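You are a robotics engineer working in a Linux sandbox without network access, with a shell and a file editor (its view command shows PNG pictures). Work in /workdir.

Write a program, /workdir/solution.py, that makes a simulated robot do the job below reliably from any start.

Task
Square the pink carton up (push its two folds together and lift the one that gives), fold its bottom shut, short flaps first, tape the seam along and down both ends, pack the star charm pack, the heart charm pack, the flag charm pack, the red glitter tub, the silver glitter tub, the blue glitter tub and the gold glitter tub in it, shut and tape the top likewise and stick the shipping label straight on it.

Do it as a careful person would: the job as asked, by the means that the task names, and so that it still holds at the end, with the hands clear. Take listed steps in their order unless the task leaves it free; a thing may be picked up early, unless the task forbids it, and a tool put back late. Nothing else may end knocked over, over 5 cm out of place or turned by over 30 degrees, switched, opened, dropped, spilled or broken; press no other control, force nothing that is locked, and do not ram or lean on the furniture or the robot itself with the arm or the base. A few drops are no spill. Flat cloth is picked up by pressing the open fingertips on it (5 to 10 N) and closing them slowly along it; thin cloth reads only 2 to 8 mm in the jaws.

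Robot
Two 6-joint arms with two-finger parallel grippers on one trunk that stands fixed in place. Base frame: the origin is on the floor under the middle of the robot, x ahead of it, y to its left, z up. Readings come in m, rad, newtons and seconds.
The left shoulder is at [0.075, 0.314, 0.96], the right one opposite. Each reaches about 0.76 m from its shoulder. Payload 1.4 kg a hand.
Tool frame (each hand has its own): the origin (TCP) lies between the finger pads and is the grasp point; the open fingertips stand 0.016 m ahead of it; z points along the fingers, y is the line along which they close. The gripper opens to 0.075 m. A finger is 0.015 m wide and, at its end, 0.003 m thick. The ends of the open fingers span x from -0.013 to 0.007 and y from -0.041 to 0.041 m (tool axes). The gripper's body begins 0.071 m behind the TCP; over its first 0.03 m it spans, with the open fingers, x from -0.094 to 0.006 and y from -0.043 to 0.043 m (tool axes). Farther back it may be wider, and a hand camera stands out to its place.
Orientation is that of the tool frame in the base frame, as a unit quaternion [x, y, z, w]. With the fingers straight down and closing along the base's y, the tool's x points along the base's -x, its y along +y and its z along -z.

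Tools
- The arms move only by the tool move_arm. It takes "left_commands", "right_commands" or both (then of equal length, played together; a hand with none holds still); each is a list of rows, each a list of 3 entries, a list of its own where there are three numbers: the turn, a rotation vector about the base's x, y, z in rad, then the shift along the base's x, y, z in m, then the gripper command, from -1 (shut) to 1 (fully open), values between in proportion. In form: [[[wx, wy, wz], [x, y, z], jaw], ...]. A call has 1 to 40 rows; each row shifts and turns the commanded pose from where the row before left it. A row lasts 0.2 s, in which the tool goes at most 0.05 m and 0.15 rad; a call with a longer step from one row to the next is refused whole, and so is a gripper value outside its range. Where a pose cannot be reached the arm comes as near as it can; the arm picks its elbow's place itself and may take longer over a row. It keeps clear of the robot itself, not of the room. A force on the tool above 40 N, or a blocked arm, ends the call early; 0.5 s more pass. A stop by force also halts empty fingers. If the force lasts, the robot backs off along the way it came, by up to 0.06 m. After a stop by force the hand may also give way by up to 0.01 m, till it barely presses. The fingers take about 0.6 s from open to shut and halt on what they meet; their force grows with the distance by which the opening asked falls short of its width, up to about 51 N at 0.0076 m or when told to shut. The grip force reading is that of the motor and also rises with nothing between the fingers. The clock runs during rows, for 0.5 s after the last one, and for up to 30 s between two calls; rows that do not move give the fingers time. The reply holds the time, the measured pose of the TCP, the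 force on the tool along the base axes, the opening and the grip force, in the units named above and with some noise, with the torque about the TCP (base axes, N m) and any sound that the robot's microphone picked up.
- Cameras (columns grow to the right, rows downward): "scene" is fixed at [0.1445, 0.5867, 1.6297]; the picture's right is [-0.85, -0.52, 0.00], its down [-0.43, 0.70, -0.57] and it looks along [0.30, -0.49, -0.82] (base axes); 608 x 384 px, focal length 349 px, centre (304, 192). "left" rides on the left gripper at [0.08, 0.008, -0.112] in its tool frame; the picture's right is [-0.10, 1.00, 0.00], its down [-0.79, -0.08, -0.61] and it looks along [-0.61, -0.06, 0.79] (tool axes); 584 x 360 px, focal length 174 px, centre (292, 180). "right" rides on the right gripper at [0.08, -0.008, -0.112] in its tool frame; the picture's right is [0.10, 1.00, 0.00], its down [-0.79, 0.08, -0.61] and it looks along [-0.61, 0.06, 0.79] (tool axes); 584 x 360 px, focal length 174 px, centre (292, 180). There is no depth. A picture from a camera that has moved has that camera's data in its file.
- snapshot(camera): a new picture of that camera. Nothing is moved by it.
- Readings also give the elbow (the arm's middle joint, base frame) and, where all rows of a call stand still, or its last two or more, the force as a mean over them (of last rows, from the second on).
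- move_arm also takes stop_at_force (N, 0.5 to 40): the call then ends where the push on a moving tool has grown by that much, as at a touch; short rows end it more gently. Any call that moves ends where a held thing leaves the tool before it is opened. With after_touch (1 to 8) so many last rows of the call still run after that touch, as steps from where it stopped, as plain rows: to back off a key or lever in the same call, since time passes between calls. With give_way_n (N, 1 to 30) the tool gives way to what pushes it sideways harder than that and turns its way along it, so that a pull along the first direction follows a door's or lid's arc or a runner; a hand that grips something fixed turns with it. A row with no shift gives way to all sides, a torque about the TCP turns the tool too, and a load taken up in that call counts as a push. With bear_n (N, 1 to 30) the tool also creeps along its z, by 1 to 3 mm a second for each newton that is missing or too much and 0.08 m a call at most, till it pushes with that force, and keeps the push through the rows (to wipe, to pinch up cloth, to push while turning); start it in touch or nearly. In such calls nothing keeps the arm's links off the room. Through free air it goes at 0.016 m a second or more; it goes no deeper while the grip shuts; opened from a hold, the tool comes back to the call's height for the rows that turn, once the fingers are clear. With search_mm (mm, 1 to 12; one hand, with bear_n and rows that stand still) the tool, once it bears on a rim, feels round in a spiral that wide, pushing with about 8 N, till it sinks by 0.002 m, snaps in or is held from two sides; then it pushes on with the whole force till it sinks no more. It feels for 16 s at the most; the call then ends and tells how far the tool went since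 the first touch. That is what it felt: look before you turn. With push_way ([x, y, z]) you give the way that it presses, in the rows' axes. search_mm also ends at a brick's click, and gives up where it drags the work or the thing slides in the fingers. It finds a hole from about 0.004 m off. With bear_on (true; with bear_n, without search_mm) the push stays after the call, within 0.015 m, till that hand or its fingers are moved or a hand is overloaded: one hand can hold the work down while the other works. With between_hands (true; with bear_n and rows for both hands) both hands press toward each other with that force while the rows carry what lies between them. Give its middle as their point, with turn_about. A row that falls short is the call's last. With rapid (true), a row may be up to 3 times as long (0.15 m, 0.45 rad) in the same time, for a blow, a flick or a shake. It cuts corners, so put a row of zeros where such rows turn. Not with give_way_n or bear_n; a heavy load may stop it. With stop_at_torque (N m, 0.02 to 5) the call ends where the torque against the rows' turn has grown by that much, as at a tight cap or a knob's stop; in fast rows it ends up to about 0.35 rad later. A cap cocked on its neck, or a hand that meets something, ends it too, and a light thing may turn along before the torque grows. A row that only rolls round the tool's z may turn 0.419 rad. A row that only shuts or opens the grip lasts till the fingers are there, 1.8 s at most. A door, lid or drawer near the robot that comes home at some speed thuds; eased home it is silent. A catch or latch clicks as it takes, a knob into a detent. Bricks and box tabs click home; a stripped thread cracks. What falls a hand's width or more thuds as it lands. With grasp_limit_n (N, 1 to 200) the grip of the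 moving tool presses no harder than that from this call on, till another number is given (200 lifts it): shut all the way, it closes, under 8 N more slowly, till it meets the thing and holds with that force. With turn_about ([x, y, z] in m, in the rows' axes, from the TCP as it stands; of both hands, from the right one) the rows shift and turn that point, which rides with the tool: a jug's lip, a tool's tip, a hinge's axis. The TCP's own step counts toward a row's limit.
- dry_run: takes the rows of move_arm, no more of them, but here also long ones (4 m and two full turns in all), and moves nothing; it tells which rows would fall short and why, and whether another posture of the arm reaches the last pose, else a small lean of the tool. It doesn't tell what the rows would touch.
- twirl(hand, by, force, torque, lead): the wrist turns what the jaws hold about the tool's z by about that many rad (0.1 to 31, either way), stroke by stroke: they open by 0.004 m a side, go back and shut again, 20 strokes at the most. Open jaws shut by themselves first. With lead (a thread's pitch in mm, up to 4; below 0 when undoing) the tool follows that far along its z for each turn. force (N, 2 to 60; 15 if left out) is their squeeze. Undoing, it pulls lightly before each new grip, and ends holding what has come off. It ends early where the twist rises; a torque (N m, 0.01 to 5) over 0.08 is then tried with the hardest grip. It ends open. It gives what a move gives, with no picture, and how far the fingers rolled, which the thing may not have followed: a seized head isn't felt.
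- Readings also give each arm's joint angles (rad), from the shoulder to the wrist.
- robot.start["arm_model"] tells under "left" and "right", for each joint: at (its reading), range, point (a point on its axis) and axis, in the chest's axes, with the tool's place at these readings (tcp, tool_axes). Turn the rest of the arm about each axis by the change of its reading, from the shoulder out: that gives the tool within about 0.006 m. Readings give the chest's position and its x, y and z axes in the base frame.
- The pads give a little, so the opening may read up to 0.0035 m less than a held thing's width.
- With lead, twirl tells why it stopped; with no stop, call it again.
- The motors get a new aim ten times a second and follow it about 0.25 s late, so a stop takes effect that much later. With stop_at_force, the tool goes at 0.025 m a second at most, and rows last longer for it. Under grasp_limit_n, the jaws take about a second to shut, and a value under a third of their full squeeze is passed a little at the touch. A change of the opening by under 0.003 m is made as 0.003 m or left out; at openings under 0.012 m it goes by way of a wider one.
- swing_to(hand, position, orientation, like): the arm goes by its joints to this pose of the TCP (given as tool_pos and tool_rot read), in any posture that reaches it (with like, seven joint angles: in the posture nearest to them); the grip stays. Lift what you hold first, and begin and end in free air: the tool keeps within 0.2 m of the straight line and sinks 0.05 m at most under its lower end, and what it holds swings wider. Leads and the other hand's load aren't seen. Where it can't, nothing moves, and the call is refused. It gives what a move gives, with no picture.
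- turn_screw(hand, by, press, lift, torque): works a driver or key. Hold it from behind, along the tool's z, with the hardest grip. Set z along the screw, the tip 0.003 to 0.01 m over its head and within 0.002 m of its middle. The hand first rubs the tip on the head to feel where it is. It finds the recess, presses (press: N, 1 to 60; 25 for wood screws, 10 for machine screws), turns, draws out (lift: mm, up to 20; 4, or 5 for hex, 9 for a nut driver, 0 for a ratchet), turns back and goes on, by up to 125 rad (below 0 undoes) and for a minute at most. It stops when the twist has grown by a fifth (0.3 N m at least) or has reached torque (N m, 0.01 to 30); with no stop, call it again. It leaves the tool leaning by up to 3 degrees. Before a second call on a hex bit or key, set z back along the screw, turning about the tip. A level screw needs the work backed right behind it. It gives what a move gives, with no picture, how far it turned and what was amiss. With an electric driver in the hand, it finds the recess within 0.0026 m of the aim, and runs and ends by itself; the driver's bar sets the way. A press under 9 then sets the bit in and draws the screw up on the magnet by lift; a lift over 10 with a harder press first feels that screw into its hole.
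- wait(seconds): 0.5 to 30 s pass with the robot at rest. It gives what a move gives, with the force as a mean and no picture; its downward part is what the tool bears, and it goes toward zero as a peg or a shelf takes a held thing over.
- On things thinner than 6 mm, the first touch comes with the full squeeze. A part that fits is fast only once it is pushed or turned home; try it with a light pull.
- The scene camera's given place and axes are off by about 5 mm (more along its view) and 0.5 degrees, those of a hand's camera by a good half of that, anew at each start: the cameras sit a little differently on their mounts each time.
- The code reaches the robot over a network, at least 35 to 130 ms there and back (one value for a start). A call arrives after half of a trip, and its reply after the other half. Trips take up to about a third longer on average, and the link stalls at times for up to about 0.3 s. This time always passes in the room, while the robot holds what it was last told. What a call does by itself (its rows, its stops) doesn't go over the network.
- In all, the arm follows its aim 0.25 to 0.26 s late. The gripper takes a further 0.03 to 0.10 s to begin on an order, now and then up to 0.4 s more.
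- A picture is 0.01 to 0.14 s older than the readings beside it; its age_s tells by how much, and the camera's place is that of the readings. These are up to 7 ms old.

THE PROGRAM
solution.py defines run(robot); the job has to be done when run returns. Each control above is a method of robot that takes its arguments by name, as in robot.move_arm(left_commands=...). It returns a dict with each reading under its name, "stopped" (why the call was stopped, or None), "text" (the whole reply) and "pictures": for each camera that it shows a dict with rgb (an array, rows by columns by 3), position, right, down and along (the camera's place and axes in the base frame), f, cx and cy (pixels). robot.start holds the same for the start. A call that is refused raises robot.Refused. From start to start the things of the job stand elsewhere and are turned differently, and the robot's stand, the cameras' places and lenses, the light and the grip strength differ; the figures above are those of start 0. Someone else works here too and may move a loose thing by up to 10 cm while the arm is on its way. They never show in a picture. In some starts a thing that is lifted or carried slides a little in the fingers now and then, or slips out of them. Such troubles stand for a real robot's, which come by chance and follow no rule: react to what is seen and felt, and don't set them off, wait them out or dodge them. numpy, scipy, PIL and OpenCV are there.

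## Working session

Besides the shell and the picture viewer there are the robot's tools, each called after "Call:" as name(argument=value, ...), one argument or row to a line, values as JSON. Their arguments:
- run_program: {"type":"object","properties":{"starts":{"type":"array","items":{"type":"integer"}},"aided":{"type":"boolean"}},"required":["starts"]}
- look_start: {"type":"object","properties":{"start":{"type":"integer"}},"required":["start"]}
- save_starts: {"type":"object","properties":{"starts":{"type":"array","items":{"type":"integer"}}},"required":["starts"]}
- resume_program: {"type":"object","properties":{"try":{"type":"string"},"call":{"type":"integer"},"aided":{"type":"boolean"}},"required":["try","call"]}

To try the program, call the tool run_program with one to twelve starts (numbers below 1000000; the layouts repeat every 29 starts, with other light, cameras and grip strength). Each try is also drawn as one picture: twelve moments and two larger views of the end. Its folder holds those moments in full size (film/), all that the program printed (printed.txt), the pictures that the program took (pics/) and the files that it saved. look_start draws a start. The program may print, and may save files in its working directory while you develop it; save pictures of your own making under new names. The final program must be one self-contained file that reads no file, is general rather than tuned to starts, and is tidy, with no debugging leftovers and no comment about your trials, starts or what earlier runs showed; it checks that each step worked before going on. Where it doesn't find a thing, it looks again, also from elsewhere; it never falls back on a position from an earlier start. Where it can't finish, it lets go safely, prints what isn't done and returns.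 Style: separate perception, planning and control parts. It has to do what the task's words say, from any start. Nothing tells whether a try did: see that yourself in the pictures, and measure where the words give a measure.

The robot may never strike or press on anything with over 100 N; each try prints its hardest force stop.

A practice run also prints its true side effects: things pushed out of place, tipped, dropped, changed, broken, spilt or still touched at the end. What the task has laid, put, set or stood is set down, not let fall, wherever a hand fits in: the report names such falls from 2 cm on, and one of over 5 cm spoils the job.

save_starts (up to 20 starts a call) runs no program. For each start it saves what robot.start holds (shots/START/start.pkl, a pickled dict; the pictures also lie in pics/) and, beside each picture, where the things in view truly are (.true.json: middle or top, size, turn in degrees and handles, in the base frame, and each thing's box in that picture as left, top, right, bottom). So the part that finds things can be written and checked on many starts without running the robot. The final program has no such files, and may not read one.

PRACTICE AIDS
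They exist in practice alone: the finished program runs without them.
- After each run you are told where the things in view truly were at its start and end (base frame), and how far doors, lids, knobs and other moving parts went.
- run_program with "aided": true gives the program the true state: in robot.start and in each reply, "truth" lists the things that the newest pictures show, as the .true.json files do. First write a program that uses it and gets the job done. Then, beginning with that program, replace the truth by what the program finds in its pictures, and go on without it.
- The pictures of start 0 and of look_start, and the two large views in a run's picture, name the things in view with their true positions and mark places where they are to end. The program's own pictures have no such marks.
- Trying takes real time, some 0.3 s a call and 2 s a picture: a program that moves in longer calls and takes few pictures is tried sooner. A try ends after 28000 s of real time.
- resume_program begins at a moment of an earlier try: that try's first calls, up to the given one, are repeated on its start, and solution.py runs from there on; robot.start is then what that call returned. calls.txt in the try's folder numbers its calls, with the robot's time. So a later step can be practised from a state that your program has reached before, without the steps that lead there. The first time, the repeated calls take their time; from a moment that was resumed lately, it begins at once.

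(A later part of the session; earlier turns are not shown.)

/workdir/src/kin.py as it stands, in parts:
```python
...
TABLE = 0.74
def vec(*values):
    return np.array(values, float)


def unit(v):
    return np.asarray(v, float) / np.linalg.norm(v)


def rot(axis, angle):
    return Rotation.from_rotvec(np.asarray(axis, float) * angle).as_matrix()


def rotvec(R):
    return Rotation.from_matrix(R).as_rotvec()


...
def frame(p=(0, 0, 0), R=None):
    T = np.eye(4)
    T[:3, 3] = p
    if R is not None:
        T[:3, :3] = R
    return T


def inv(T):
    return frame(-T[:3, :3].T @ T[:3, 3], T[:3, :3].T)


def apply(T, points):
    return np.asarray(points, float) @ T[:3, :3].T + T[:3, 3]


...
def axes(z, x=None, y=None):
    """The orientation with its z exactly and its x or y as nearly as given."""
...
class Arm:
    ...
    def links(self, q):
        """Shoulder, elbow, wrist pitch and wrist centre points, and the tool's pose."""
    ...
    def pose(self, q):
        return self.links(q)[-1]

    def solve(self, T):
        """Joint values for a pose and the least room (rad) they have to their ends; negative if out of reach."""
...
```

View /workdir/v/a.png

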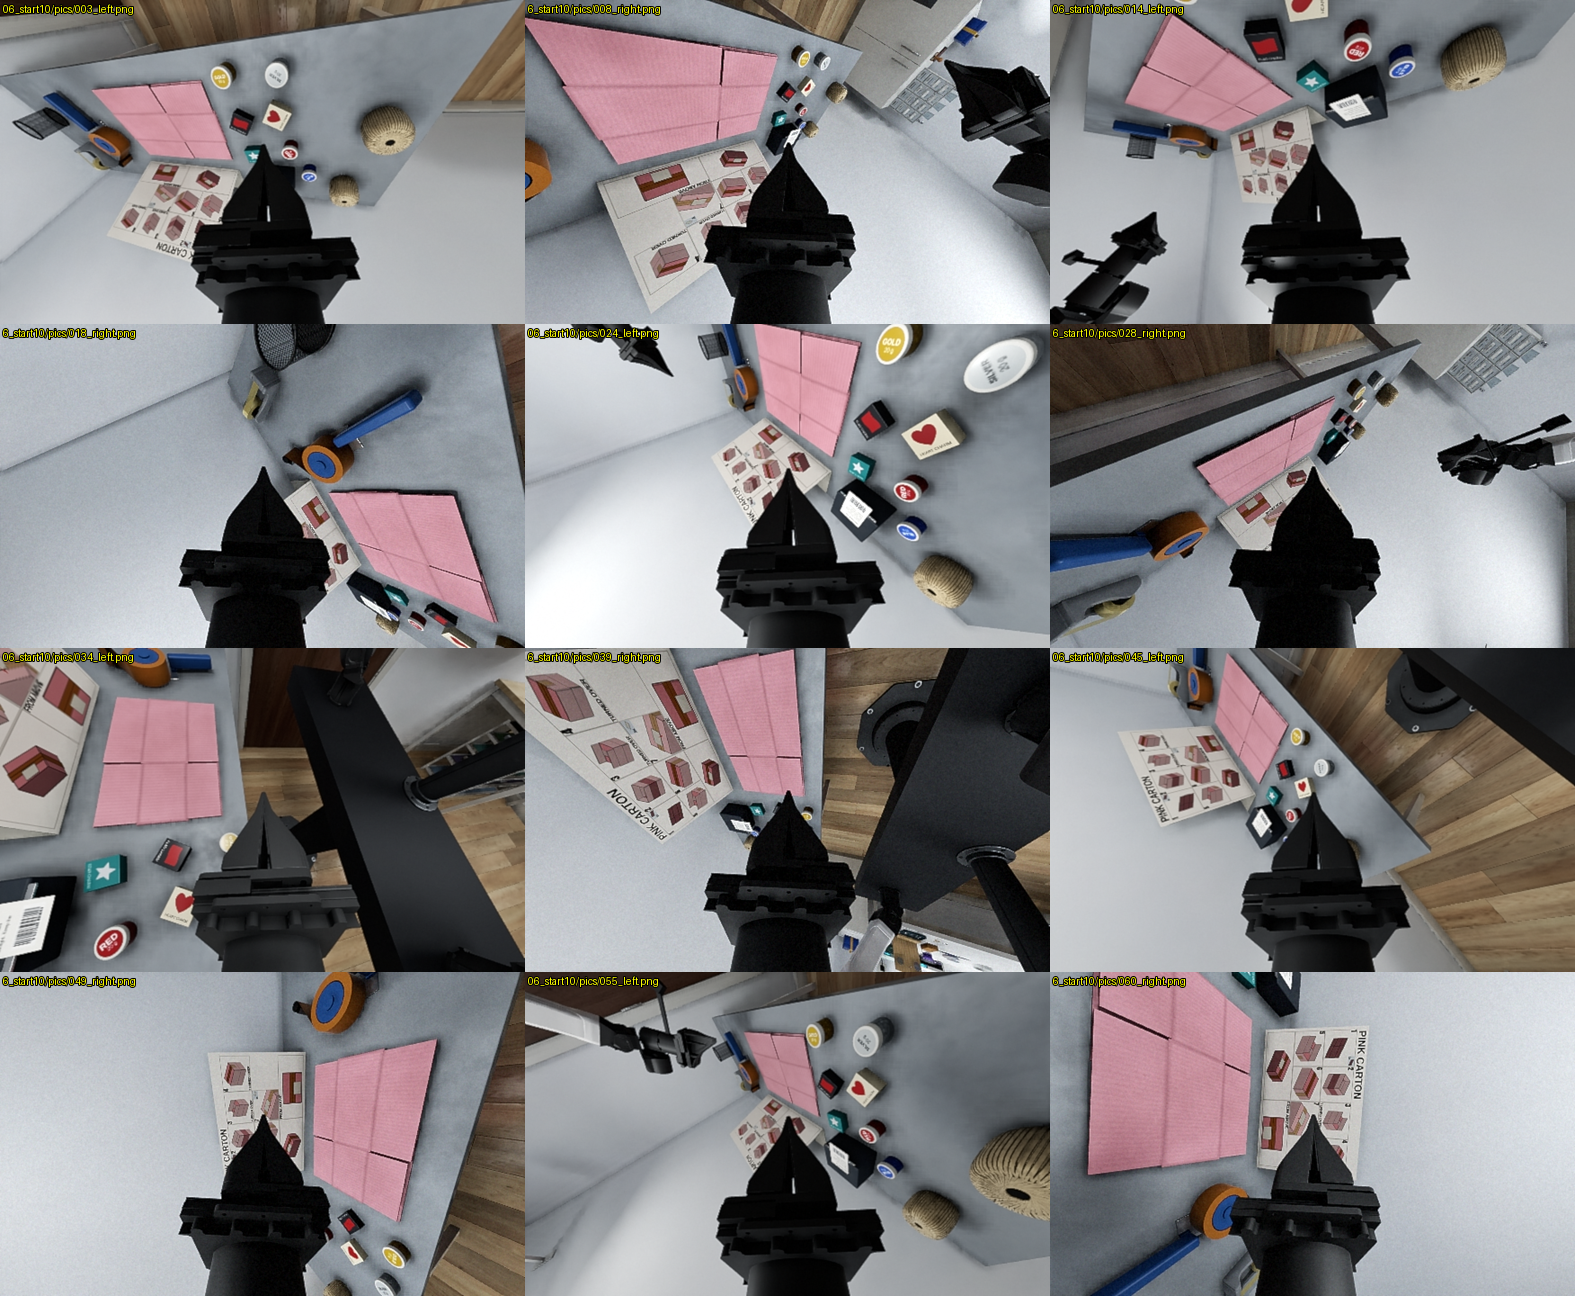

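```bash
cd /workdir; cat > src/vis.py <<'E'
import cv2
from kin import *


class View:
    """A picture with the pose of the camera that took it."""

    def __init__(self, picture, pose=None):
        self.rgb = np.asarray(picture["rgb"], np.float32)
        self.f, self.centre = picture["f"], vec(picture["cx"] - 0.5, picture["cy"] - 0.5)
        self.given = frame(picture["position"], axes(picture["along"], x=picture["right"]))
        self.pose = self.given if pose is None else pose
        self.size = vec(self.rgb.shape[1], self.rgb.shape[0])
        self.cache = {}

    def project(self, points, pose=None):
        c = apply(inv(self.pose if pose is None else pose), points)
        return c[..., :2] / np.maximum(c[..., 2:], 1e-3) * self.f + self.centre

    def rays(self, pixels, pose=None):
        c = (np.asarray(pixels, float) - self.centre) / self.f
        return np.concatenate([c, np.ones(c.shape[:-1] + (1,))], -1) @ (self.pose if pose is None else pose)[:3, :3].T

    def on_level(self, pixels, height):
        d = self.rays(pixels)
        return self.pose[:3, 3] + d * (height - self.pose[2, 3]) / d[..., 2:]

    def inside(self, pixels, border=1.0):
        return ((pixels >= border) & (pixels <= self.size - 1 - border)).all(-1)


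def sample(image, pixels):
    flat = np.asarray(pixels, np.float32).reshape(-1, 2)
    columns = 1024
    padded = np.resize(flat, (-(-len(flat) // columns) * columns, 2)).reshape(-1, columns, 2)
    values = cv2.remap(image, padded[..., 0], padded[..., 1], cv2.INTER_LINEAR, borderMode=cv2.BORDER_REPLICATE)
    return values.reshape((-1,) + image.shape[2:])[:len(flat)].reshape(np.shape(pixels)[:-1] + image.shape[2:])
E
python3 - <<'E'
import sys; sys.path.insert(0,'src')
from dev import *
from vis import *
import json
for s in range(0,29,2):
  d=pickle.load(open(f'shots/{s}/start.pkl','rb'))
  T={t['name']:t for t in json.load(open(f'shots/{s}/pics/000_scene.true.json'))['things']}
  ins=T['pink carton inside']; C=frame(ins['top'][:2]+[TABLE],rot(Z,(ins['yaw']+90)*D))@frame([0.045,0,0])
  out=f'{s:2d}'
  for c in ('scene','left','right'):
    v=View(d['pictures'][c])
    pts=apply(C,[[x,y,.01] for x in np.linspace(-.1,.1,15) for y in np.linspace(-.22,.08,15)])
    px=v.project(pts); px=px[v.inside(px)]
    col=sample(v.rgb,px); col=col[(col[:,0]>col[:,1]*1.15)&(col[:,0]>60)&(col[:,2]>0.9*col[:,1])]
    rgb=v.rgb.reshape(-1,3); l=np.log(rgb+4); a=l[:,0]-l[:,1]; b=l[:,2]-l[:,1]
    m=(rgb[:,1]>70)&(rgb.max(1)<245)&(abs(a)<0.15)&(abs(b)<0.25)
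    ga,gb=np.median(a[m]),np.median(b[m])
    if len(col):
        k=np.median(col,0); out+=f' | {k.astype(int)} {np.log((k[0]+4)/(k[1]+4))-ga:.2f} {np.log((k[2]+4)/(k[1]+4))-gb:.2f} g {ga:5.2f} {gb:5.2f}'
  print(out)
E
```

```text
 0 | [194 150 167] 0.30 0.06 g -0.05  0.04 | [218 158 169] 0.30 0.07 g  0.01 -0.01 | [210 155 165] 0.31 0.05 g -0.01  0.01
 2 | [226 170 185] 0.29 0.06 g -0.01  0.03 | [188 139 151] 0.30 0.07 g  0.00  0.01 | [225 171 189] 0.30 0.05 g -0.03  0.04
 4 | [218 147 158] 0.35 0.07 g  0.04  0.01 | [215 154 170] 0.33 0.07 g -0.01  0.02 | [196 148 170] 0.35 0.06 g -0.07  0.07
 6 | [232 159 167] 0.34 0.05 g  0.03 -0.01 | [221 155 166] 0.34 0.06 g  0.01  0.00 | [195 137 147] 0.36 0.06 g -0.01  0.02
 8 | [192 132 144] 0.36 0.05 g  0.00  0.03 | [211 151 162] 0.32 0.07 g  0.01 -0.01 | [209 140 152] 0.38 0.07 g  0.01  0.01
10 | [201 143 160] 0.35 0.06 g -0.02  0.05 | [187 133 144] 0.35 0.06 g -0.02  0.01 | [206 149 164] 0.35 0.06 g -0.03  0.03
12 | [213 140 157] 0.38 0.08 g  0.02  0.02 | [190 129 141] 0.36 0.08 g  0.02  0.01 | [203 141 161] 0.39 0.08 g -0.04  0.05
14 | [217 167 184] 0.28 0.05 g -0.03  0.05 | [202 153 172] 0.28 0.05 g -0.01  0.06 | [206 155 167] 0.29 0.04 g -0.01  0.04
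16 | [221 155 168] 0.32 0.06 g  0.02  0.02 | [195 135 140] 0.31 0.07 g  0.05 -0.04 | [206 147 156] 0.30 0.06 g  0.03 -0.01
18 | [213 164 186] 0.29 0.05 g -0.04  0.07 | [222 164 181] 0.30 0.07 g -0.01  0.03 | [215 160 172] 0.31 0.05 g -0.02  0.02
20 | [220 168 177] 0.27 0.04 g -0.01  0.00 | [246 186 198] 0.25 0.07 g  0.02 -0.01 | [190 145 155] 0.26 0.05 g  0.00  0.02
22 | [248 183 203] 0.30 0.06 g -0.00  0.04 | [243 176 197] 0.29 0.07 g  0.03  0.04 | [217 166 187] 0.29 0.07 g -0.03  0.05
24 | [224 164 177] 0.30 0.06 g  0.00  0.02 | [223 169 180] 0.26 0.06 g  0.01  0.00 | [253 184 195] 0.29 0.06 g  0.03 -0.00
26 | [207 138 145] 0.36 0.07 g  0.03 -0.02 | [200 135 147] 0.34 0.09 g  0.04 -0.01 | [204 131 134] 0.36 0.06 g  0.07 -0.04
28 | [211 152 165] 0.32 0.07 g  0.00  0.01 | [222 162 174] 0.29 0.09 g  0.01 -0.03 | [230 165 179] 0.32 0.07 g  0.01  0.01
```

```bash
cd /workdir; cat >> src/vis.py <<'E'


def balanced(view):
    """The picture with its colour cast taken out, judged by the grey table and walls."""
    if "balanced" not in view.cache:
        few = view.rgb[::3, ::3].reshape(-1, 3)
        log = np.log(few + 4)
        a, b = log[:, 0] - log[:, 1], log[:, 2] - log[:, 1]
        grey = (few[:, 1] > 50) & (few.max(1) < 250) & (abs(a) < 0.13) & (abs(b) < 0.2)
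        cast = vec(np.median(a[grey]), 0, np.median(b[grey])) if grey.sum() > 300 else np.zeros(3)
        view.cache["balanced"] = (view.rgb * np.exp(-cast)).astype(np.float32)
    return view.cache["balanced"]


def chroma(view):
    """Log ratios of red and of blue to green, and the brightness."""
    if "chroma" not in view.cache:
        rgb = cv2.GaussianBlur(balanced(view), (0, 0), 0.7)
        log = np.log(rgb + 4)
        view.cache["chroma"] = log[..., 0] - log[..., 1], log[..., 2] - log[..., 1], rgb.mean(2)
    return view.cache["chroma"]


def pink(view):
    """Where the carton's colour is, and a measure of it that mixes linearly across an edge."""
    if "pink" not in view.cache:
        a, b, light = chroma(view)
        rgb = cv2.GaussianBlur(balanced(view), (0, 0), 0.7)
        mask = (a > 0.15) & (a < 0.85) & (b > -0.06) & (b < 0.35) & (light > 22)
        amount = rgb[..., 0] - 1.8 * rgb[..., 1] + 0.8 * rgb[..., 2]
        view.cache["pink"] = mask.astype(np.float32), amount
    return view.cache["pink"]


def blocked(origin, directions, poses, halves, reach=np.inf):
    """For each ray, whether it meets one of the boxes before it has gone `reach` times its direction."""
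    o = np.einsum("bji,bj->bi", poses[:, :3, :3], origin - poses[:, :3, 3])[:, None]
    d = np.einsum("bji,nj->bni", poses[:, :3, :3], directions)
    d = np.where(abs(d) < 1e-9, 1e-9, d)
    t0, t1 = (-halves[:, None] - o) / d, (halves[:, None] - o) / d
    near, far = np.minimum(t0, t1).max(2), np.maximum(t0, t1).min(2)
    return ((near < far) & (far > 0) & (near < reach)).any(0)


def outline(view, camera, poses, halves, spacing=0.008):
    """Points on the outline of a set of boxes: their box, their place in it, and the outward normal in the picture."""
    eye, owners, places, alongs = camera[:3, 3], [], [], []
    for index, (T, half) in enumerate(zip(poses, halves)):
        e = T[:3, :3].T @ (eye - T[:3, 3])
        for k in range(3):
            if half[k] < 0.004:
                continue
            i, j = (k + 1) % 3, (k + 2) % 3
            count = max(2, int(2 * half[k] / spacing))
            for si in (-1, 1):
                for sj in (-1, 1):
                    if (si * e[i] > half[i]) != (sj * e[j] > half[j]):
                        p = np.zeros((count, 3))
                        p[:, i], p[:, j] = si * half[i], sj * half[j]
                        p[:, k] = np.linspace(-1, 1, count) * (half[k] - 0.003)
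                        owners.append(np.full(count, index))
                        places.append(p)
                        alongs.append(np.tile(T[:3, k], (count, 1)))
    owners, places, alongs = np.concatenate(owners), np.concatenate(places), np.concatenate(alongs)
    points = placed(poses, owners, places)
    pixels = view.project(points, camera)
    keep = view.inside(pixels, 3) & ((points - eye) @ camera[:3, 2] > 0.02)
    owners, places, alongs, points, pixels = (v[keep] for v in (owners, places, alongs, points, pixels))
    tangent = view.project(points + 1e-3 * alongs, camera) - pixels
    normal = tangent[:, ::-1] * vec(1, -1) / np.maximum(np.linalg.norm(tangent, axis=1, keepdims=True), 1e-9)
    plus = blocked(eye, view.rays(pixels + 0.15 * normal, camera), poses, halves)
    minus = blocked(eye, view.rays(pixels - 0.15 * normal, camera), poses, halves)
    normal = np.where(plus[:, None], -normal, normal)
    keep = (plus != minus) & ~blocked(eye, view.rays(pixels + 3 * normal, camera), poses, halves)
    return owners[keep], places[keep], normal[keep]


def placed(poses, owners, places):
    return np.einsum("nij,nj->ni", poses[owners, :3, :3], places) + poses[owners, :3, 3]


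def own_hand(view, pixels, opening):
    """Which pixels of a hand's camera show the gripper that carries it."""
    u, v = abs(pixels[..., 0] - 292), pixels[..., 1]
    tip = 640 * opening
    finger = (v > 150) & (u > tip - 12) & (u < tip + 12 + (v - 150) * (0.6 + 5.5 * opening))
    return np.where(v > 238, u < 110 + 450 * opening, finger)


def find_edges(view, layer, pixels, normals, reach, hidden=None):
    """Offsets along the normals to where the layer's colour ends, and which of them were found."""
    mask, amount = layer
    steps = np.arange(-reach - 3, reach + 3.01, 0.5)
    lines = pixels[:, None] + steps[None, :, None] * normals[:, None]
    inside, level = sample(mask, lines), sample(amount, lines)
    free = view.inside(lines)
    if hidden is not None:
        free &= ~hidden(lines)
    slope = level[:, 5:-7] - level[:, 7:-5]
    fits = (inside[:, :-12] > 0.5) & (inside[:, 3:-9] > 0.5) & (inside[:, 12:] < 0.5) & free[:, :-12] & free[:, 12:]
    fits &= (slope >= level[:, 4:-8] - level[:, 6:-6]) & (slope >= level[:, 6:-6] - level[:, 8:-4]) & (slope > 2.5)
    score = np.where(fits, slope * np.exp(-0.5 * (steps[6:-6] / (0.7 * reach)) ** 2), 0)
    best = score.argmax(1)
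    rows = np.arange(len(pixels))
    before, at, after = (level[rows, best + 5 + k] - level[rows, best + 7 + k] for k in (-1, 0, 1))
    fine = 0.5 * (before - after) / np.minimum(before - 2 * at + after, -1e-6)
    return steps[6:-6][best] + 0.5 * np.clip(fine, -1, 1), score[rows, best] > 0
E
cat > calib.py <<'E'
import sys,glob; sys.path.insert(0,'src')
from dev import *
from vis import *
def flat(C,g=(0.126,0.122,0.110,0.260,0.2545,0.1085)):
    B=[([0,0.035,0.008],[0.048,0.074,0.0018]),([0,-0.15,0.011],[0.05,0.11,0.0018]),([0,0,0.002],[0.05,0.11,0.0018]),([0,-0.185,0.004],[0.048,0.074,0.0018])]
    for s in(-1,1):
        B+=[([s*0.085,0.035,0.008],[0.0375,0.071,0.0018]),([s*0.089,-0.15,0.011],[0.0375,0.107,0.0018]),([s*0.089,0,0.002],[0.0375,0.107,0.0018]),([s*0.085,-0.185,0.004],[0.0375,0.071,0.0018])]
    return np.array([C@frame(p) for p,h in B]),np.array([h for p,h in B])
def fitcam(v,poses,halves,w,hand=True):
    cam=v.given.copy()
    for reach in (30,30,20,12,8,5,3,3,3):
        o,pl,n=outline(v,cam,poses,halves,0.005); P=placed(poses,o,pl); px=v.project(P,cam)
        off,ok=find_edges(v,pink(v),px,n,reach,(lambda l:own_hand(v,l,w)) if hand else None)
        P,n,px,off=P[ok],n[ok],px[ok],off[ok]; tgt=px+n*off[:,None]
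        for it in range(4):
            f=lambda x:((v.project(P,cam@frame(x[:3],rot(x[3:],1)))-tgt)*n).sum(1)
            r=f(np.zeros(6)); J=np.array([(f(e*1e-5)-r)/1e-5 for e in np.eye(6)]).T
            W=1/(1+(r/(reach/4))**2)
            H=J.T@(J*W[:,None]); pri=np.diag([1/0.02**2]*3+[1/0.1**2]*3)*(reach**2 if reach>5 else 0.01)
            x=-np.linalg.solve(H+pri,J.T@(W*r)); cam=cam@frame(x[:3],rot(x[3:],1))
    return cam,r,o[ok],pl[ok],np.sqrt(np.diag(np.linalg.inv(H)))*3,px,tgt
if __name__=='__main__':
    out={}
    for run,c in (('006_start10',(0.525,-0.135)),('006_start39',(0.525,-0.135)),('006_start6',(0.425,-0.185))):
        poses,halves=flat(frame([*c,TABLE]))
        res={}
        for f in sorted(glob.glob(f'runs/{run}/s0*.pkl')):
            d=pickle.load(open(f,'rb')); h=d['camera']
            v=View(d); cam,r,o,pl,sd,px,tgt=fitcam(v,poses,halves,0,h!='scene')
            if h=='scene': print('scene',(cam[:3,3]-v.given[:3,3])*1e3,rotvec(cam[:3,:3]@v.given[:3,:3].T)/D);continue
            T=frame(d['now'][h+'_tool_pos'],Rotation.from_quat(d['now'][h+'_tool_rot']).as_matrix())
            Tt=cam@inv(v.given)@T; E=inv(T)@Tt
            q=np.delete(d['now'][h+'_joint angles'],2)
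            out.setdefault((run,h),[]).append((q,T,Tt,sd,np.median(abs(r)),v.given,cam))
            if run=='006_start10': print(h[0],np.round(q,1),'dp',np.round(E[:3,3]*1e3,1),'dr',np.round(rotvec(E[:3,:3])/D,1),len(r),'%.2f'%np.median(abs(r)),np.round([sd[:3].max()*1e3,sd[3:].max()/D],1))
    pickle.dump(out,open('calib.pkl','wb'))
E
python3 calib.py | sort
```

```text
l [ 0.3  0.2  1.9  0.4  1.4 -0.2] dp [10.3  4.3  6.6] dr [ 0.7  2.2 -1.4] 248 0.20 [6.4 0.7]
l [ 0.3 -0.   2.   0.4  0.5  0.9] dp [-3.8  5.1  0.6] dr [-0.8  0.9 -2.7] 238 0.16 [12.2  1. ]
l [ 0.4  0.2  1.9  0.9  0.5 -0.4] dp [ 4.1  4.  -5. ] dr [ 0.5  0.6 -2.6] 274 0.16 [6.  0.6]
l [ 0.5 -0.1  1.9  0.3  1.7 -0.3] dp [11.4  1.4  7.4] dr [ 1.3  2.3 -0.8] 234 0.14 [6.3 0.8]
l [ 0.6  0.4  0.8  1.4  1.8 -0.4] dp [10.6 -1.9  9.5] dr [ 1.5  1.5 -0.5] 274 0.17 [10.2  1. ]
l [ 0.7 -0.1  2.1  0.2  1.4  0.2] dp [9.6 7.3 2.9] dr [-0.6  2.5 -1. ] 231 0.14 [7.9 0.7]
l [ 0.8  0.1  1.4  1.3  1.3 -0.4] dp [10.9  3.   1.9] dr [ 1.   2.  -1.4] 233 0.16 [11.2  0.8]
l [-0.   0.4  1.7  1.1  0.7 -1.6] dp [8.3 0.6 0.4] dr [ 0.9 -0.9 -2.2] 245 0.17 [6.7 0.8]
l [-0.1  0.3  1.8  0.9  0.6 -0.3] dp [-1.7  1.9 -1.3] dr [ 0.7  0.7 -2.7] 240 0.20 [9.1 0.8]
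l [-0.1  0.3  2.1  0.5  0.6  0.1] dp [-2.8  5.1  4.3] dr [ 0.7  1.  -2.5] 234 0.11 [11.4  1. ]
l [-0.2  0.   2.4  0.5  0.5  1.4] dp [-4.1 -5.7  3.2] dr [-0.9  0.8 -2.6] 247 0.16 [7.9 0.8]
l [-0.2  0.1  2.4 -0.7  0.4 -1.3] dp [ 13.  -11.4   2. ] dr [ 0.4 -0.5 -3.2] 251 0.18 [7.2 0.8]
l [-0.2  0.6  2.1  1.3  0.6  0.6] dp [ 0.6 -9.7 -5.8] dr [-0.2  1.2 -1.9] 246 0.23 [6.8 0.6]
l [-0.2 -0.   1.8  1.4  0.4  0.4] dp [-7.7  2.   4.6] dr [ 0.5  1.1 -2.3] 196 0.11 [22.3  1.6]
l [-0.4  0.1  1.9  1.3  0.9  0.3] dp [-3.9 -3.3  4.6] dr [ 0.4  1.8 -1.8] 245 0.19 [10.3  0.9]
l [-0.5 -0.2  2.   1.3  0.9 -1.3] dp [ 3.2 -1.6  6.8] dr [ 1.7 -0.5 -2.3] 243 0.12 [14.9  1. ]
l [-0.7  0.   2.1  1.3  0.7  0.2] dp [-4.4 -9.2  0.1] dr [ 0.1  1.7 -1.8] 202 0.20 [14.   1.2]
l [-0.7  0.2  1.8  1.1  0.8 -0.9] dp [1.4 2.4 6.3] dr [ 1.9  0.2 -2.5] 242 0.16 [15.1  0.9]
l [0.1 0.3 1.8 0.5 0.7 0.6] dp [-2.8  4.7  0.7] dr [-0.5  1.5 -2.4] 216 0.19 [6.9 0.7]
l [0.2 0.3 1.6 1.1 1.3 0.2] dp [2.8 2.9 4.7] dr [ 0.   2.3 -1.4] 248 0.18 [8.3 0.8]
l [0.2 0.5 1.7 1.1 0.6 1.5] dp [-2.3 -7.3 -1.2] dr [-1.2  0.6 -2.3] 255 0.20 [4.6 0.7]
l [0.3 0.3 1.9 0.9 0.5 1.9] dp [-1.8 -7.8 -0.9] dr [-1.3  0.2 -2.5] 256 0.18 [5.  0.7]
r [ 0.2 -0.2  1.7  1.3  1.5 -1.1] dp [ 1.6 -3.4 -7.8] dr [ 0.1  1.1 -3.2] 207 0.21 [17.4  1.4]
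r [ 0.3 -0.2  2.4  1.   1.9 -1.3] dp [  3.   -5.7 -10.5] dr [ 0.4  1.1 -3. ] 222 0.22 [4.  0.4]
r [ 0.4 -0.1  1.6  1.3  1.5  0.4] dp [ 4.5 -3.1 -5.3] dr [ 1.4 -0.2 -3.3] 236 0.15 [14.5  1.4]
r [ 0.4 -0.3  2.2  0.3  2.3 -1.1] dp [ 1.8 -4.8 -8.3] dr [ 0.2  1.2 -3.8] 216 0.19 [9.3 0.9]
r [ 0.5  0.1  2.   1.3  2.  -1.1] dp [ 2.7 -6.3 -8.5] dr [ 0.9  0.8 -2.9] 216 0.17 [7.1 0.9]
r [ 0.7  0.   1.7  1.3  2.6 -0. ] dp [ 2.3 -3.5 -9.8] dr [ 1.3  0.2 -3.3] 244 0.15 [11.4  0.9]
r [-0.2  0.1  1.6  0.7  1.7 -1.2] dp [ 3.9 -2.8 -5.8] dr [-0.5  0.8 -2.8] 255 0.17 [7.9 0.8]
r [-0.2  0.2  1.5  1.4  0.7 -0.4] dp [ 5.1 -2.9 -5.2] dr [ 0.8  0.5 -3.1] 242 0.21 [6.6 0.7]
r [-0.3  0.1  1.4  0.9  1.4 -1. ] dp [ 4.5 -1.4 -3.9] dr [-0.6  0.8 -2.7] 267 0.20 [7.4 0.8]
r [-0.3 -0.   2.4  0.3  0.8  0.1] dp [ 6.7 -4.6 -5.6] dr [ 0.6 -0.2 -2.8] 213 0.25 [6.4 0.7]
r [-0.4  0.1  2.   0.2  0.6  1.2] dp [ 3.9 -3.5 -2.3] dr [ 0.5 -0.7 -2.6] 202 0.19 [10.5  1.3]
r [-0.4 -0.2  2.2  1.3  0.8  1.6] dp [ 3.4 -3.9 -3. ] dr [-0.3 -0.7 -3.2] 231 0.16 [8.1 0.8]
r [-0.5  0.5  1.2  1.2  0.4  0.8] dp [ 1.3 -5.2 -2.7] dr [ 0.8 -0.5 -2.3] 273 0.17 [8.1 0.9]
r [-0.6  0.3  1.5  0.6  1.  -1.2] dp [11.2 -3.6 -3.9] dr [-0.3  0.6 -1.9] 241 0.23 [5.7 0.7]
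r [-0.6 -0.   2.3  1.   0.6  1.8] dp [ 4.6 -3.5 -3.2] dr [-0.  -0.6 -3.2] 244 0.18 [6.6 0.7]
r [-0.7  0.1  1.9  0.3  1.3 -1.3] dp [10.5 -2.4 -0.9] dr [-0.8  0.5 -2.1] 226 0.19 [6.6 0.6]
r [-0.7  0.7  0.6  1.3  0.9 -1.3] dp [ 9.7 -3.8 -1.4] dr [-0.7  0.7 -2. ] 268 0.25 [6.7 0.7]
r [-0.8  0.4  1.9  0.5  0.5  1.4] dp [ 2.4 -4.4 -1.5] dr [ 0.4 -0.4 -2.5] 247 0.18 [4.4 0.6]
r [-0.8  0.5  1.6  0.2  0.4 -1.6] dp [12.8 -1.2 -4.9] dr [ 0.2  0.6 -1.5] 240 0.22 [6.2 0.6]
r [-0.8  0.6  1.9  1.3  0.5  1.5] dp [ 4.4 -1.2 -2.6] dr [ 0.8 -0.6 -3. ] 205 0.18 [7.1 0.8]
r [-0.8 -0.   2.4  1.   0.6 -0.8] dp [11.7 -4.8 -4.4] dr [ 0.1 -0.4 -3.2] 227 0.28 [8.4 0.8]
r [-1.  -0.   1.7  1.4  0.8 -1.6] dp [ 8.9 -2.5 -6.4] dr [-0.7  0.1 -2.7] 245 0.20 [10.5  0.9]
scene [  5.5296   3.1167 -22.4562] [-0.5454 -0.2407 -0.2206]
scene [-42.1136 108.3017   7.7958] [-7.0457 -3.2513 -0.7737]
scene [21.5183 -9.4757 13.9179] [1.0039 1.4634 0.7457]
```

```bash
cd /workdir; cat > calib2.py <<'E'
from calib import *
from scipy.optimize import least_squares
def jaxes(arm,q):
    sh,el,pi,ce,T=arm.links(q)
    R=rot(Z,arm.sign*q[0]); y=R@Y
    a5=-arm.sign*np.cross(unit(ce-pi),y)
    return [arm.base,sh,el,pi,ce,ce],[arm.sign*Z,y,y,y,a5,arm.sign*T[:3,2]],(sh,el,pi,ce,T)
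def grav(arm,q,cx=-0.04):
    P,A,(sh,el,pi,ce,T)=jaxes(arm,q)
    M=[(1,1.3,(sh+el)/2),(2,1.0,(el+pi)/2),(3,0.4,(pi+ce)/2),(4,0.35,ce),(5,0.65,apply(T,[cx,0,-0.09]))]
    return np.array([sum(np.dot(A[j],np.cross(c-P[j],-9.81*m*Z)) for k,m,c in M if k>=j) for j in range(6)])
def geo(g):
    # g: long flap end, short flap end, left y wall, right y wall, flap inset, z top, z left
    le,se,yl,yr,ins,dz,th=g
    B=[([0,(yl-0.04)/2,0.008+dz],[0.048,(yl+0.04)/2,th]),([0,(yr-0.04)/2,0.011+dz],[0.05,(-0.04-yr)/2,th]),([0,0,0.002],[0.05,yl,th]),([0,(yr-0.11)/2,0.004],[0.048,(-0.11-yr)/2,th])]
    for s in(-1,1):
        for k,(p,h) in enumerate(B[:4]):
            e=se if k in(0,3) else le
            B+=[([s*(e+0.05)/2,p[1],p[2]],[(e-0.05)/2,h[1]-ins,th])]
    return np.array([frame(p) for p,h in B]),np.array([h for p,h in B])
G0=np.array([0.1265,0.1225,0.109,-0.26,0.003,0,0.0018])
RUNS=(('006_start10',(0.525,-0.135)),('006_start39',(0.525,-0.135)),('006_start6',(0.425,-0.185)))
if not os.path.exists('corr.pkl'):
    data=[]
    for run,c in RUNS:
        C=frame([*c,TABLE]); poses,halves=geo(G0); poses=C@poses
        for f in sorted(glob.glob(f'runs/{run}/s0*.pkl')):
            d=pickle.load(open(f,'rb')); h=d['camera']
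            if h=='scene': continue
            v=View(d); cam=fitcam(v,poses,halves,0)[0]
            o,pl,n=outline(v,cam,poses,halves,0.01); px=v.project(placed(poses,o,pl),cam)
            off,ok=find_edges(v,pink(v),px,n,2,lambda l:own_hand(v,l,0))
            T=frame(d['now'][h+'_tool_pos'],Rotation.from_quat(d['now'][h+'_tool_rot']).as_matrix())
            q=np.delete(d['now'][h+'_joint angles'],2); v.rgb=None; v.cache={}
            data.append(dict(run=run,h=h,C=C,v=v,cam=cam,o=o[ok],pl=(pl/halves[o])[ok],n=n[ok],tgt=(px+n*off[:,None])[ok],q=q,M=inv(ARMS[h].pose(q))@v.given,tau=grav(ARMS[h],q)))
    pickle.dump(data,open('corr.pkl','wb'))
data=pickle.load(open('corr.pkl','rb'))
def res(d,cam,g):
    poses,halves=g
    return ((d['v'].project(apply(d['C'],placed(poses,d['o'],d['pl']*halves[d['o']])),cam)-d['tgt'])*d['n']).sum(1)
def free(d,g):
    s=least_squares(lambda x:res(d,d['cam']@frame(x[:3],rot(x[3:],1)),g),np.zeros(6),loss='soft_l1',f_scale=0.3)
    return d['cam']@frame(s.x[:3],rot(s.x[3:],1)),s
if __name__=='__main__':
  g=geo(G0)
  print('free rms',np.mean([np.mean(abs(free(d,g)[1].fun)) for d in data]))
  for key in sorted({(d['run'],d['h']) for d in data}):
    ds=[d for d in data if (d['run'],d['h'])==key]; arm=ARMS[key[1]]
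    for name,use in (('off',0),('off+k',1),('off+k+b',2)):
        def f(x):
            out=[]
            for d in ds:
                q=d['q']+x[:6]+(use>0)*x[12:18]*d['tau']+(use>1)*x[18:24]*np.tanh(d['tau']/0.1)
                out.append(res(d,arm.pose(q)@d['M']@frame(x[6:9],rot(x[9:12],1)),g))
            return np.concatenate(out+[x[:6]/0.05,x[6:9]/0.001,x[9:12]/0.002,x[12:18]/0.05,x[18:]/0.02])
        s=least_squares(f,np.zeros(24),loss='soft_l1',f_scale=0.5,max_nfev=15); x=s.x
        print(key,name,'%.2f'%np.mean(abs(s.fun)),'off',np.round(x[:6]/D,1),'cam',np.round(x[6:9]*1e3,1),np.round(x[9:12]/D,1),'k',np.round(x[13:18]/D,2) if use else '','b',np.round(x[19:]/D,2) if use>1 else '')
E
time python3 calib2.py
```

```text
free rms 0.26541157921296105
('006_start10', 'left') off 0.66 off [-0.7  1.6 -1.3  2.3 -0.8  1. ] cam [-2.  -2.5 -2.6] [-0.1  0.   0.6] k  b 
('006_start10', 'left') off+k 0.49 off [-0.5  2.9 -3.2  3.  -0.6  0.6] cam [ 0.2 -4.2 -1.7] [-0.3  0.1  0. ] k [-0.11  0.16  0.11  0.17 12.46] b 
('006_start10', 'left') off+k+b 0.47 off [-0.5  2.8 -3.5  2.8 -0.6  0.6] cam [-0.3 -3.6 -1.8] [-0.3  0.1  0.1] k [-0.11  0.22 -0.11 -0.37  0.37] b [0.06 0.14 0.12 0.15 1.45]
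('006_start10', 'right') off 0.83 off [ 0.4  0.7 -1.4  1.1  0.8 -2.9] cam [ 0.3 -1.9 -9.6] [-0.2 -0.1 -0.1] k  b 
('006_start10', 'right') off+k 0.70 off [ 0.3  0.4 -0.7  0.9  0.7 -3. ] cam [ 1.  -2.  -6.8] [-0.  -0.3 -0.1] k [ 0.01 -0.11  0.74  0.39  0.62] b 
('006_start10', 'right') off+k+b 0.69 off [ 0.3  0.2 -0.5  1.   0.7 -3.1] cam [ 1.  -2.7 -7. ] [-0.1 -0.3 -0. ] k [ 0.   -0.08  0.63 -0.08  0.09] b [ 0.18 -0.36  0.07  0.16  0.76]
('006_start39', 'left') off 0.72 off [-0.7  1.5 -1.2  2.2 -0.8  0.3] cam [-3.   2.5 -2.1] [-0.   0.   0.2] k  b 
('006_start39', 'left') off+k 0.63 off [-0.8  0.9 -1.2  2.1 -0.8  0.2] cam [-1.6  0.7  1.3] [-0.   0.  -0.1] k [-0.    0.08  0.37  0.54 -0.02] b 
('006_start39', 'left') off+k+b 0.55 off [-0.5  2.2 -3.1  2.8 -0.6  0.3] cam [-0.7  0.6 -1.6] [-0.2 -0.1 -0. ] k [-0.06  0.24 -0.05 -0.43  0.38] b [ 0.2  -0.22  0.08  0.23  1.48]
('006_start39', 'right') off 1.71 off [ 0.3  0.7 -1.4  1.1  0.7 -3. ] cam [-0.2 -3.4  1.9] [-0.4 -0.5 -0. ] k  b 
('006_start39', 'right') off+k 1.50 off [ 0.2  0.5 -1.1  0.9  0.6 -3. ] cam [ 0.3 -3.9  4.7] [-0.2 -0.6 -0. ] k [-0.02 -0.02  0.75  0.57  0.78] b 
('006_start39', 'right') off+k+b 1.48 off [ 0.2  0.5 -1.1  0.9  0.6 -2.8] cam [-0.2 -4.7  4.6] [-0.3 -0.4 -0.2] k [-0.02 -0.01  0.63 -0.12  0.16] b [ 0.06 -0.02  0.09  0.23  0.79]
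('006_start6', 'left') off 0.82 off [-1.   2.9 -1.9  3.  -0.8  1.2] cam [-1.6  0.3 -1.6] [0.1 0.1 0.1] k  b 
('006_start6', 'left') off+k 0.70 off [-0.8  3.4 -3.3  3.3 -0.5  1.5] cam [-0.1 -2.  -0.6] [-0.1 -0.1  0.2] k [-0.07  0.18  0.37  0.04  3.74] b 
('006_start6', 'left') off+k+b 0.68 off [-0.8  2.9 -3.   3.2 -0.5  1.3] cam [-1.  -1.8 -0.1] [-0.1  0.1  0. ] k [-0.06  0.21  0.18 -0.35  0.25] b [ 0.22 -0.22  0.18  0.16  0.34]
('006_start6', 'right') off 1.12 off [-0.9  0.9 -2.1  3.1 -2.9 -0.5] cam [ 0.3 -8.7  3.1] [-0.2  0.3  0. ] k  b 
('006_start6', 'right') off+k 0.99 off [-0.7  2.5 -2.8  2.6 -2.9 -0.2] cam [-0.6 -5.8 -0.2] [-0.   0.4 -0.1] k [-0.09  0.1   0.09 -1.13 -5.78] b 
('006_start6', 'right') off+k+b 1.05 off [-0.7  0.6 -0.1  1.6 -2.9 -0.4] cam [-0.9 -3.8 -0.5] [ 0.1  0.4 -0. ] k [-0.05 -0.15  0.12 -0.9  -0.03] b [ 0.61 -0.08  0.23 -0.22 -0.27]
real	0m33.180s
user	0m44.899s
sys	0m0.407s
```

```bash
cd /workdir; cat > calib3.py <<'E'
from calib2 import *
g=geo(G0)
good=[]
for d in data:
    cam,s=free(d,g); d['cam']=cam
    E=inv(d['v'].given)@cam
    if np.mean(abs(s.fun))<0.45 and len(s.fun)>80 and np.linalg.norm(E[:3,3])<0.03: good.append(d)
print(len(good),len(data))
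keys=sorted({(d['run'],d['h']) for d in good})
def unpack(x): return x[:7],x[7:13],x[13:19],x[19:].reshape(len(keys),12)
def per(x,d,g):
    _,k,b,P=unpack(x); p=P[keys.index((d['run'],d['h']))]
    q=d['q']+p[:6]+k*d['tau']+b*np.tanh(d['tau']/TAU0)
    return res(d,ARMS[d['h']].pose(q)@d['M']@frame(p[6:9],rot(p[9:],1)),g)
import scipy.linalg
for TAU0 in (0.02,0.1):
  x=np.r_[G0,np.zeros(12+12*len(keys))]
  sig=np.r_[[0.002]*6,1e-5,[0.02]*6,[0.02]*6,np.tile([0.03]*6+[0.003]*3+[0.005]*3,len(keys))]; x0=x.copy()
  for it in range(7):
    H=np.diag(1/sig**2)*4; gr=(x-x0)/sig**2*4; R=[]
    gs=[geo(x[:7]+np.eye(8)[i,:7]*1e-6) for i in range(8)]
    for d in good:
        r=per(x,d,gs[7]); k=keys.index((d['run'],d['h'])); idx=list(range(19))+list(range(19+12*k,31+12*k))
        J=np.array([(per(x+np.eye(len(x))[i]*1e-6,d,gs[min(i,7)])-r)/1e-6 for i in idx]).T
        W=1/(1+(r/(0.7 if it>1 else 5))**2); H[np.ix_(idx,idx)]+=J.T@(J*W[:,None]); gr[idx]+=J.T@(W*r); R.append(np.mean(abs(r)))
    x=x-np.linalg.solve(H,gr)
  G,k,b,P=unpack(x)
  print(TAU0,np.mean(R),np.round(np.percentile(R,[50,90,100]),2)); print('geo',G*1e3,'k deg/Nm',k/D,'b',b/D)
  for kk,p in zip(keys,P): print(kk,np.round(p[:6]/D,1),np.round(p[6:9]*1e3,1),np.round(p[9:]/D,2))
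print(np.percentile([d['tau'] for d in good],[0,50,100],axis=0))
E
time python3 calib3.py
```

```text
126 132
0.02 0.6425205066760994 [0.56 1.03 2.13]
geo [ 128.0689  123.9547  110.3291 -264.2943    3.9081   -3.2811    1.7993] k deg/Nm [ 0.     -0.0737  0.1378  0.1454 -0.0586 -0.0569] b [ 0.      1.415  -1.7329  0.0883  0.1109  0.172 ]
('006_start10', 'left') [-0.4  0.9 -0.9  2.7 -0.5  0.6] [-0.2 -3.2 -1.4] [-0.15  0.11  0.06]
('006_start10', 'right') [ 0.1 -0.5 -0.   1.   0.9 -2.9] [-0.3 -1.7 -9.5] [-0.15 -0.05 -0.15]
('006_start39', 'left') [-0.5  0.8 -0.8  2.6 -0.6  0.3] [-0.8  1.2 -1.5] [-0.11 -0.05 -0.05]
('006_start39', 'right') [ 0.  -0.5  0.3  0.7  0.7 -2.7] [-0.8 -3.4  1.6] [-0.32 -0.28 -0.29]
('006_start6', 'left') [-0.8  1.9 -1.1  3.1 -0.6  1.2] [-1.3 -1.2 -1.2] [0.   0.08 0.05]
('006_start6', 'right') [-1.   0.6 -1.4  3.  -2.9 -0.8] [ 0.2 -9.3  0.5] [-0.34  0.16  0.11]
0.1 0.6462678856854305 [0.58 1.05 2.16]
geo [ 128.0628  123.958   110.3889 -264.2886    3.9245   -3.3068    1.7992] k deg/Nm [ 0.     -0.0735  0.1504  0.109  -0.1547  0.0548] b [ 0.      1.4125 -1.7634  0.1015  0.15    0.5886]
('006_start10', 'left') [-0.4  0.9 -1.   2.6 -0.6  0.6] [-0.  -2.9 -1.3] [-0.14  0.1   0.06]
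('006_start10', 'right') [ 0.1 -0.5 -0.   1.   0.9 -2.9] [-0.3 -1.7 -9.5] [-0.15 -0.05 -0.15]
('006_start39', 'left') [-0.5  0.8 -0.8  2.6 -0.6  0.3] [-0.7  1.4 -1.6] [-0.1  -0.05 -0.04]
('006_start39', 'right') [ 0.  -0.6  0.3  0.6  0.7 -2.7] [-0.7 -3.3  1.6] [-0.31 -0.28 -0.3 ]
('006_start6', 'left') [-0.8  1.9 -1.1  3.1 -0.6  1.2] [-1.3 -1.1 -1.2] [0.02 0.08 0.05]
('006_start6', 'right') [-1.   0.6 -1.3  2.9 -2.9 -0.8] [ 0.3 -9.3  0.6] [-0.35  0.15  0.1 ]
[[ 0.      2.6171  2.1129 -0.8607 -0.4031 -0.0234]
 [ 0.      5.7022  4.7827  0.2451  0.2924 -0.0006]
 [ 0.     10.2976  5.8006  1.1126  0.453   0.0237]]
real	0m7.679s
user	0m7.780s
sys	0m0.060s
```

```bash
cd /workdir; python3 - <<'E'
import sys,glob; sys.path.insert(0,'src')
from dev import *
from vis import *
from PIL import Image
ims=[]
for run in ('006_start10','006_start39','006_start6'):
  row=[]
  for h in HANDS:
    fs=sorted(glob.glob(f'runs/{run}/s0*_{h}_*.pkl'))
    st=np.array([pickle.load(open(f,'rb'))['rgb'] for f in fs]); m=np.percentile(st,75,axis=0)
    d=pickle.load(open(fs[0],'rb')); v=View(d); T=ARMS[h].pose(np.delete(d['now'][h+'_joint angles'],2))
    M=inv(T)@v.given
    dark=m.mean(2)<75; ys,xs=np.nonzero(dark[100:200,250:340]); y0=ys.min()
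    print(run,h,'tip',xs[ys<=y0+1].mean()+250,y0+100,'pred',v.project(apply(T,[[0.006,0,0.016],[-0.003,0,0.016]])).ravel(),M[:3,3],M[:3,2])
    o=np.array(Image.open(f'runs/{run}/pics/000_{h}.png').convert('RGB'))
    row+=[m[130:360,170:420],o[130:360,130:460]]
  ims.append(np.hstack(row))
Image.fromarray(np.vstack(ims).astype(np.uint8)).resize((1160*3//2,690*3//2),Image.LANCZOS).save('v/a.png')
E
```

```text
006_start10 left tip 292.6 160 pred [290.8281 155.9573 291.8672 164.8698] [ 0.08    0.0083 -0.112 ] [-0.6111 -0.0631  0.789 ]
006_start10 right tip 292.7142857142857 159 pred [290.7364 157.8468 289.7306 166.7504] [ 0.0805 -0.0071 -0.1109] [-0.6075  0.0625  0.7919]
006_start39 left tip 292.2857142857143 155 pred [290.2709 156.3029 291.3249 165.2046] [ 0.0801  0.0084 -0.112 ] [-0.6105 -0.0608  0.7897]
006_start39 right tip 294.0 158 pred [291.1245 157.6235 290.0989 166.509 ] [ 0.0806 -0.0074 -0.1112] [-0.6085  0.0626  0.7911]
006_start6 left tip 293.7142857142857 160 pred [292.0906 156.8541 293.0603 165.7329] [ 0.0806  0.0067 -0.112 ] [-0.6096 -0.0587  0.7906]
006_start6 right tip 288.0 164 pred [292.849  158.0078 291.8061 166.8676] [ 0.0809 -0.0085 -0.1112] [-0.6089  0.0595  0.7911]
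```

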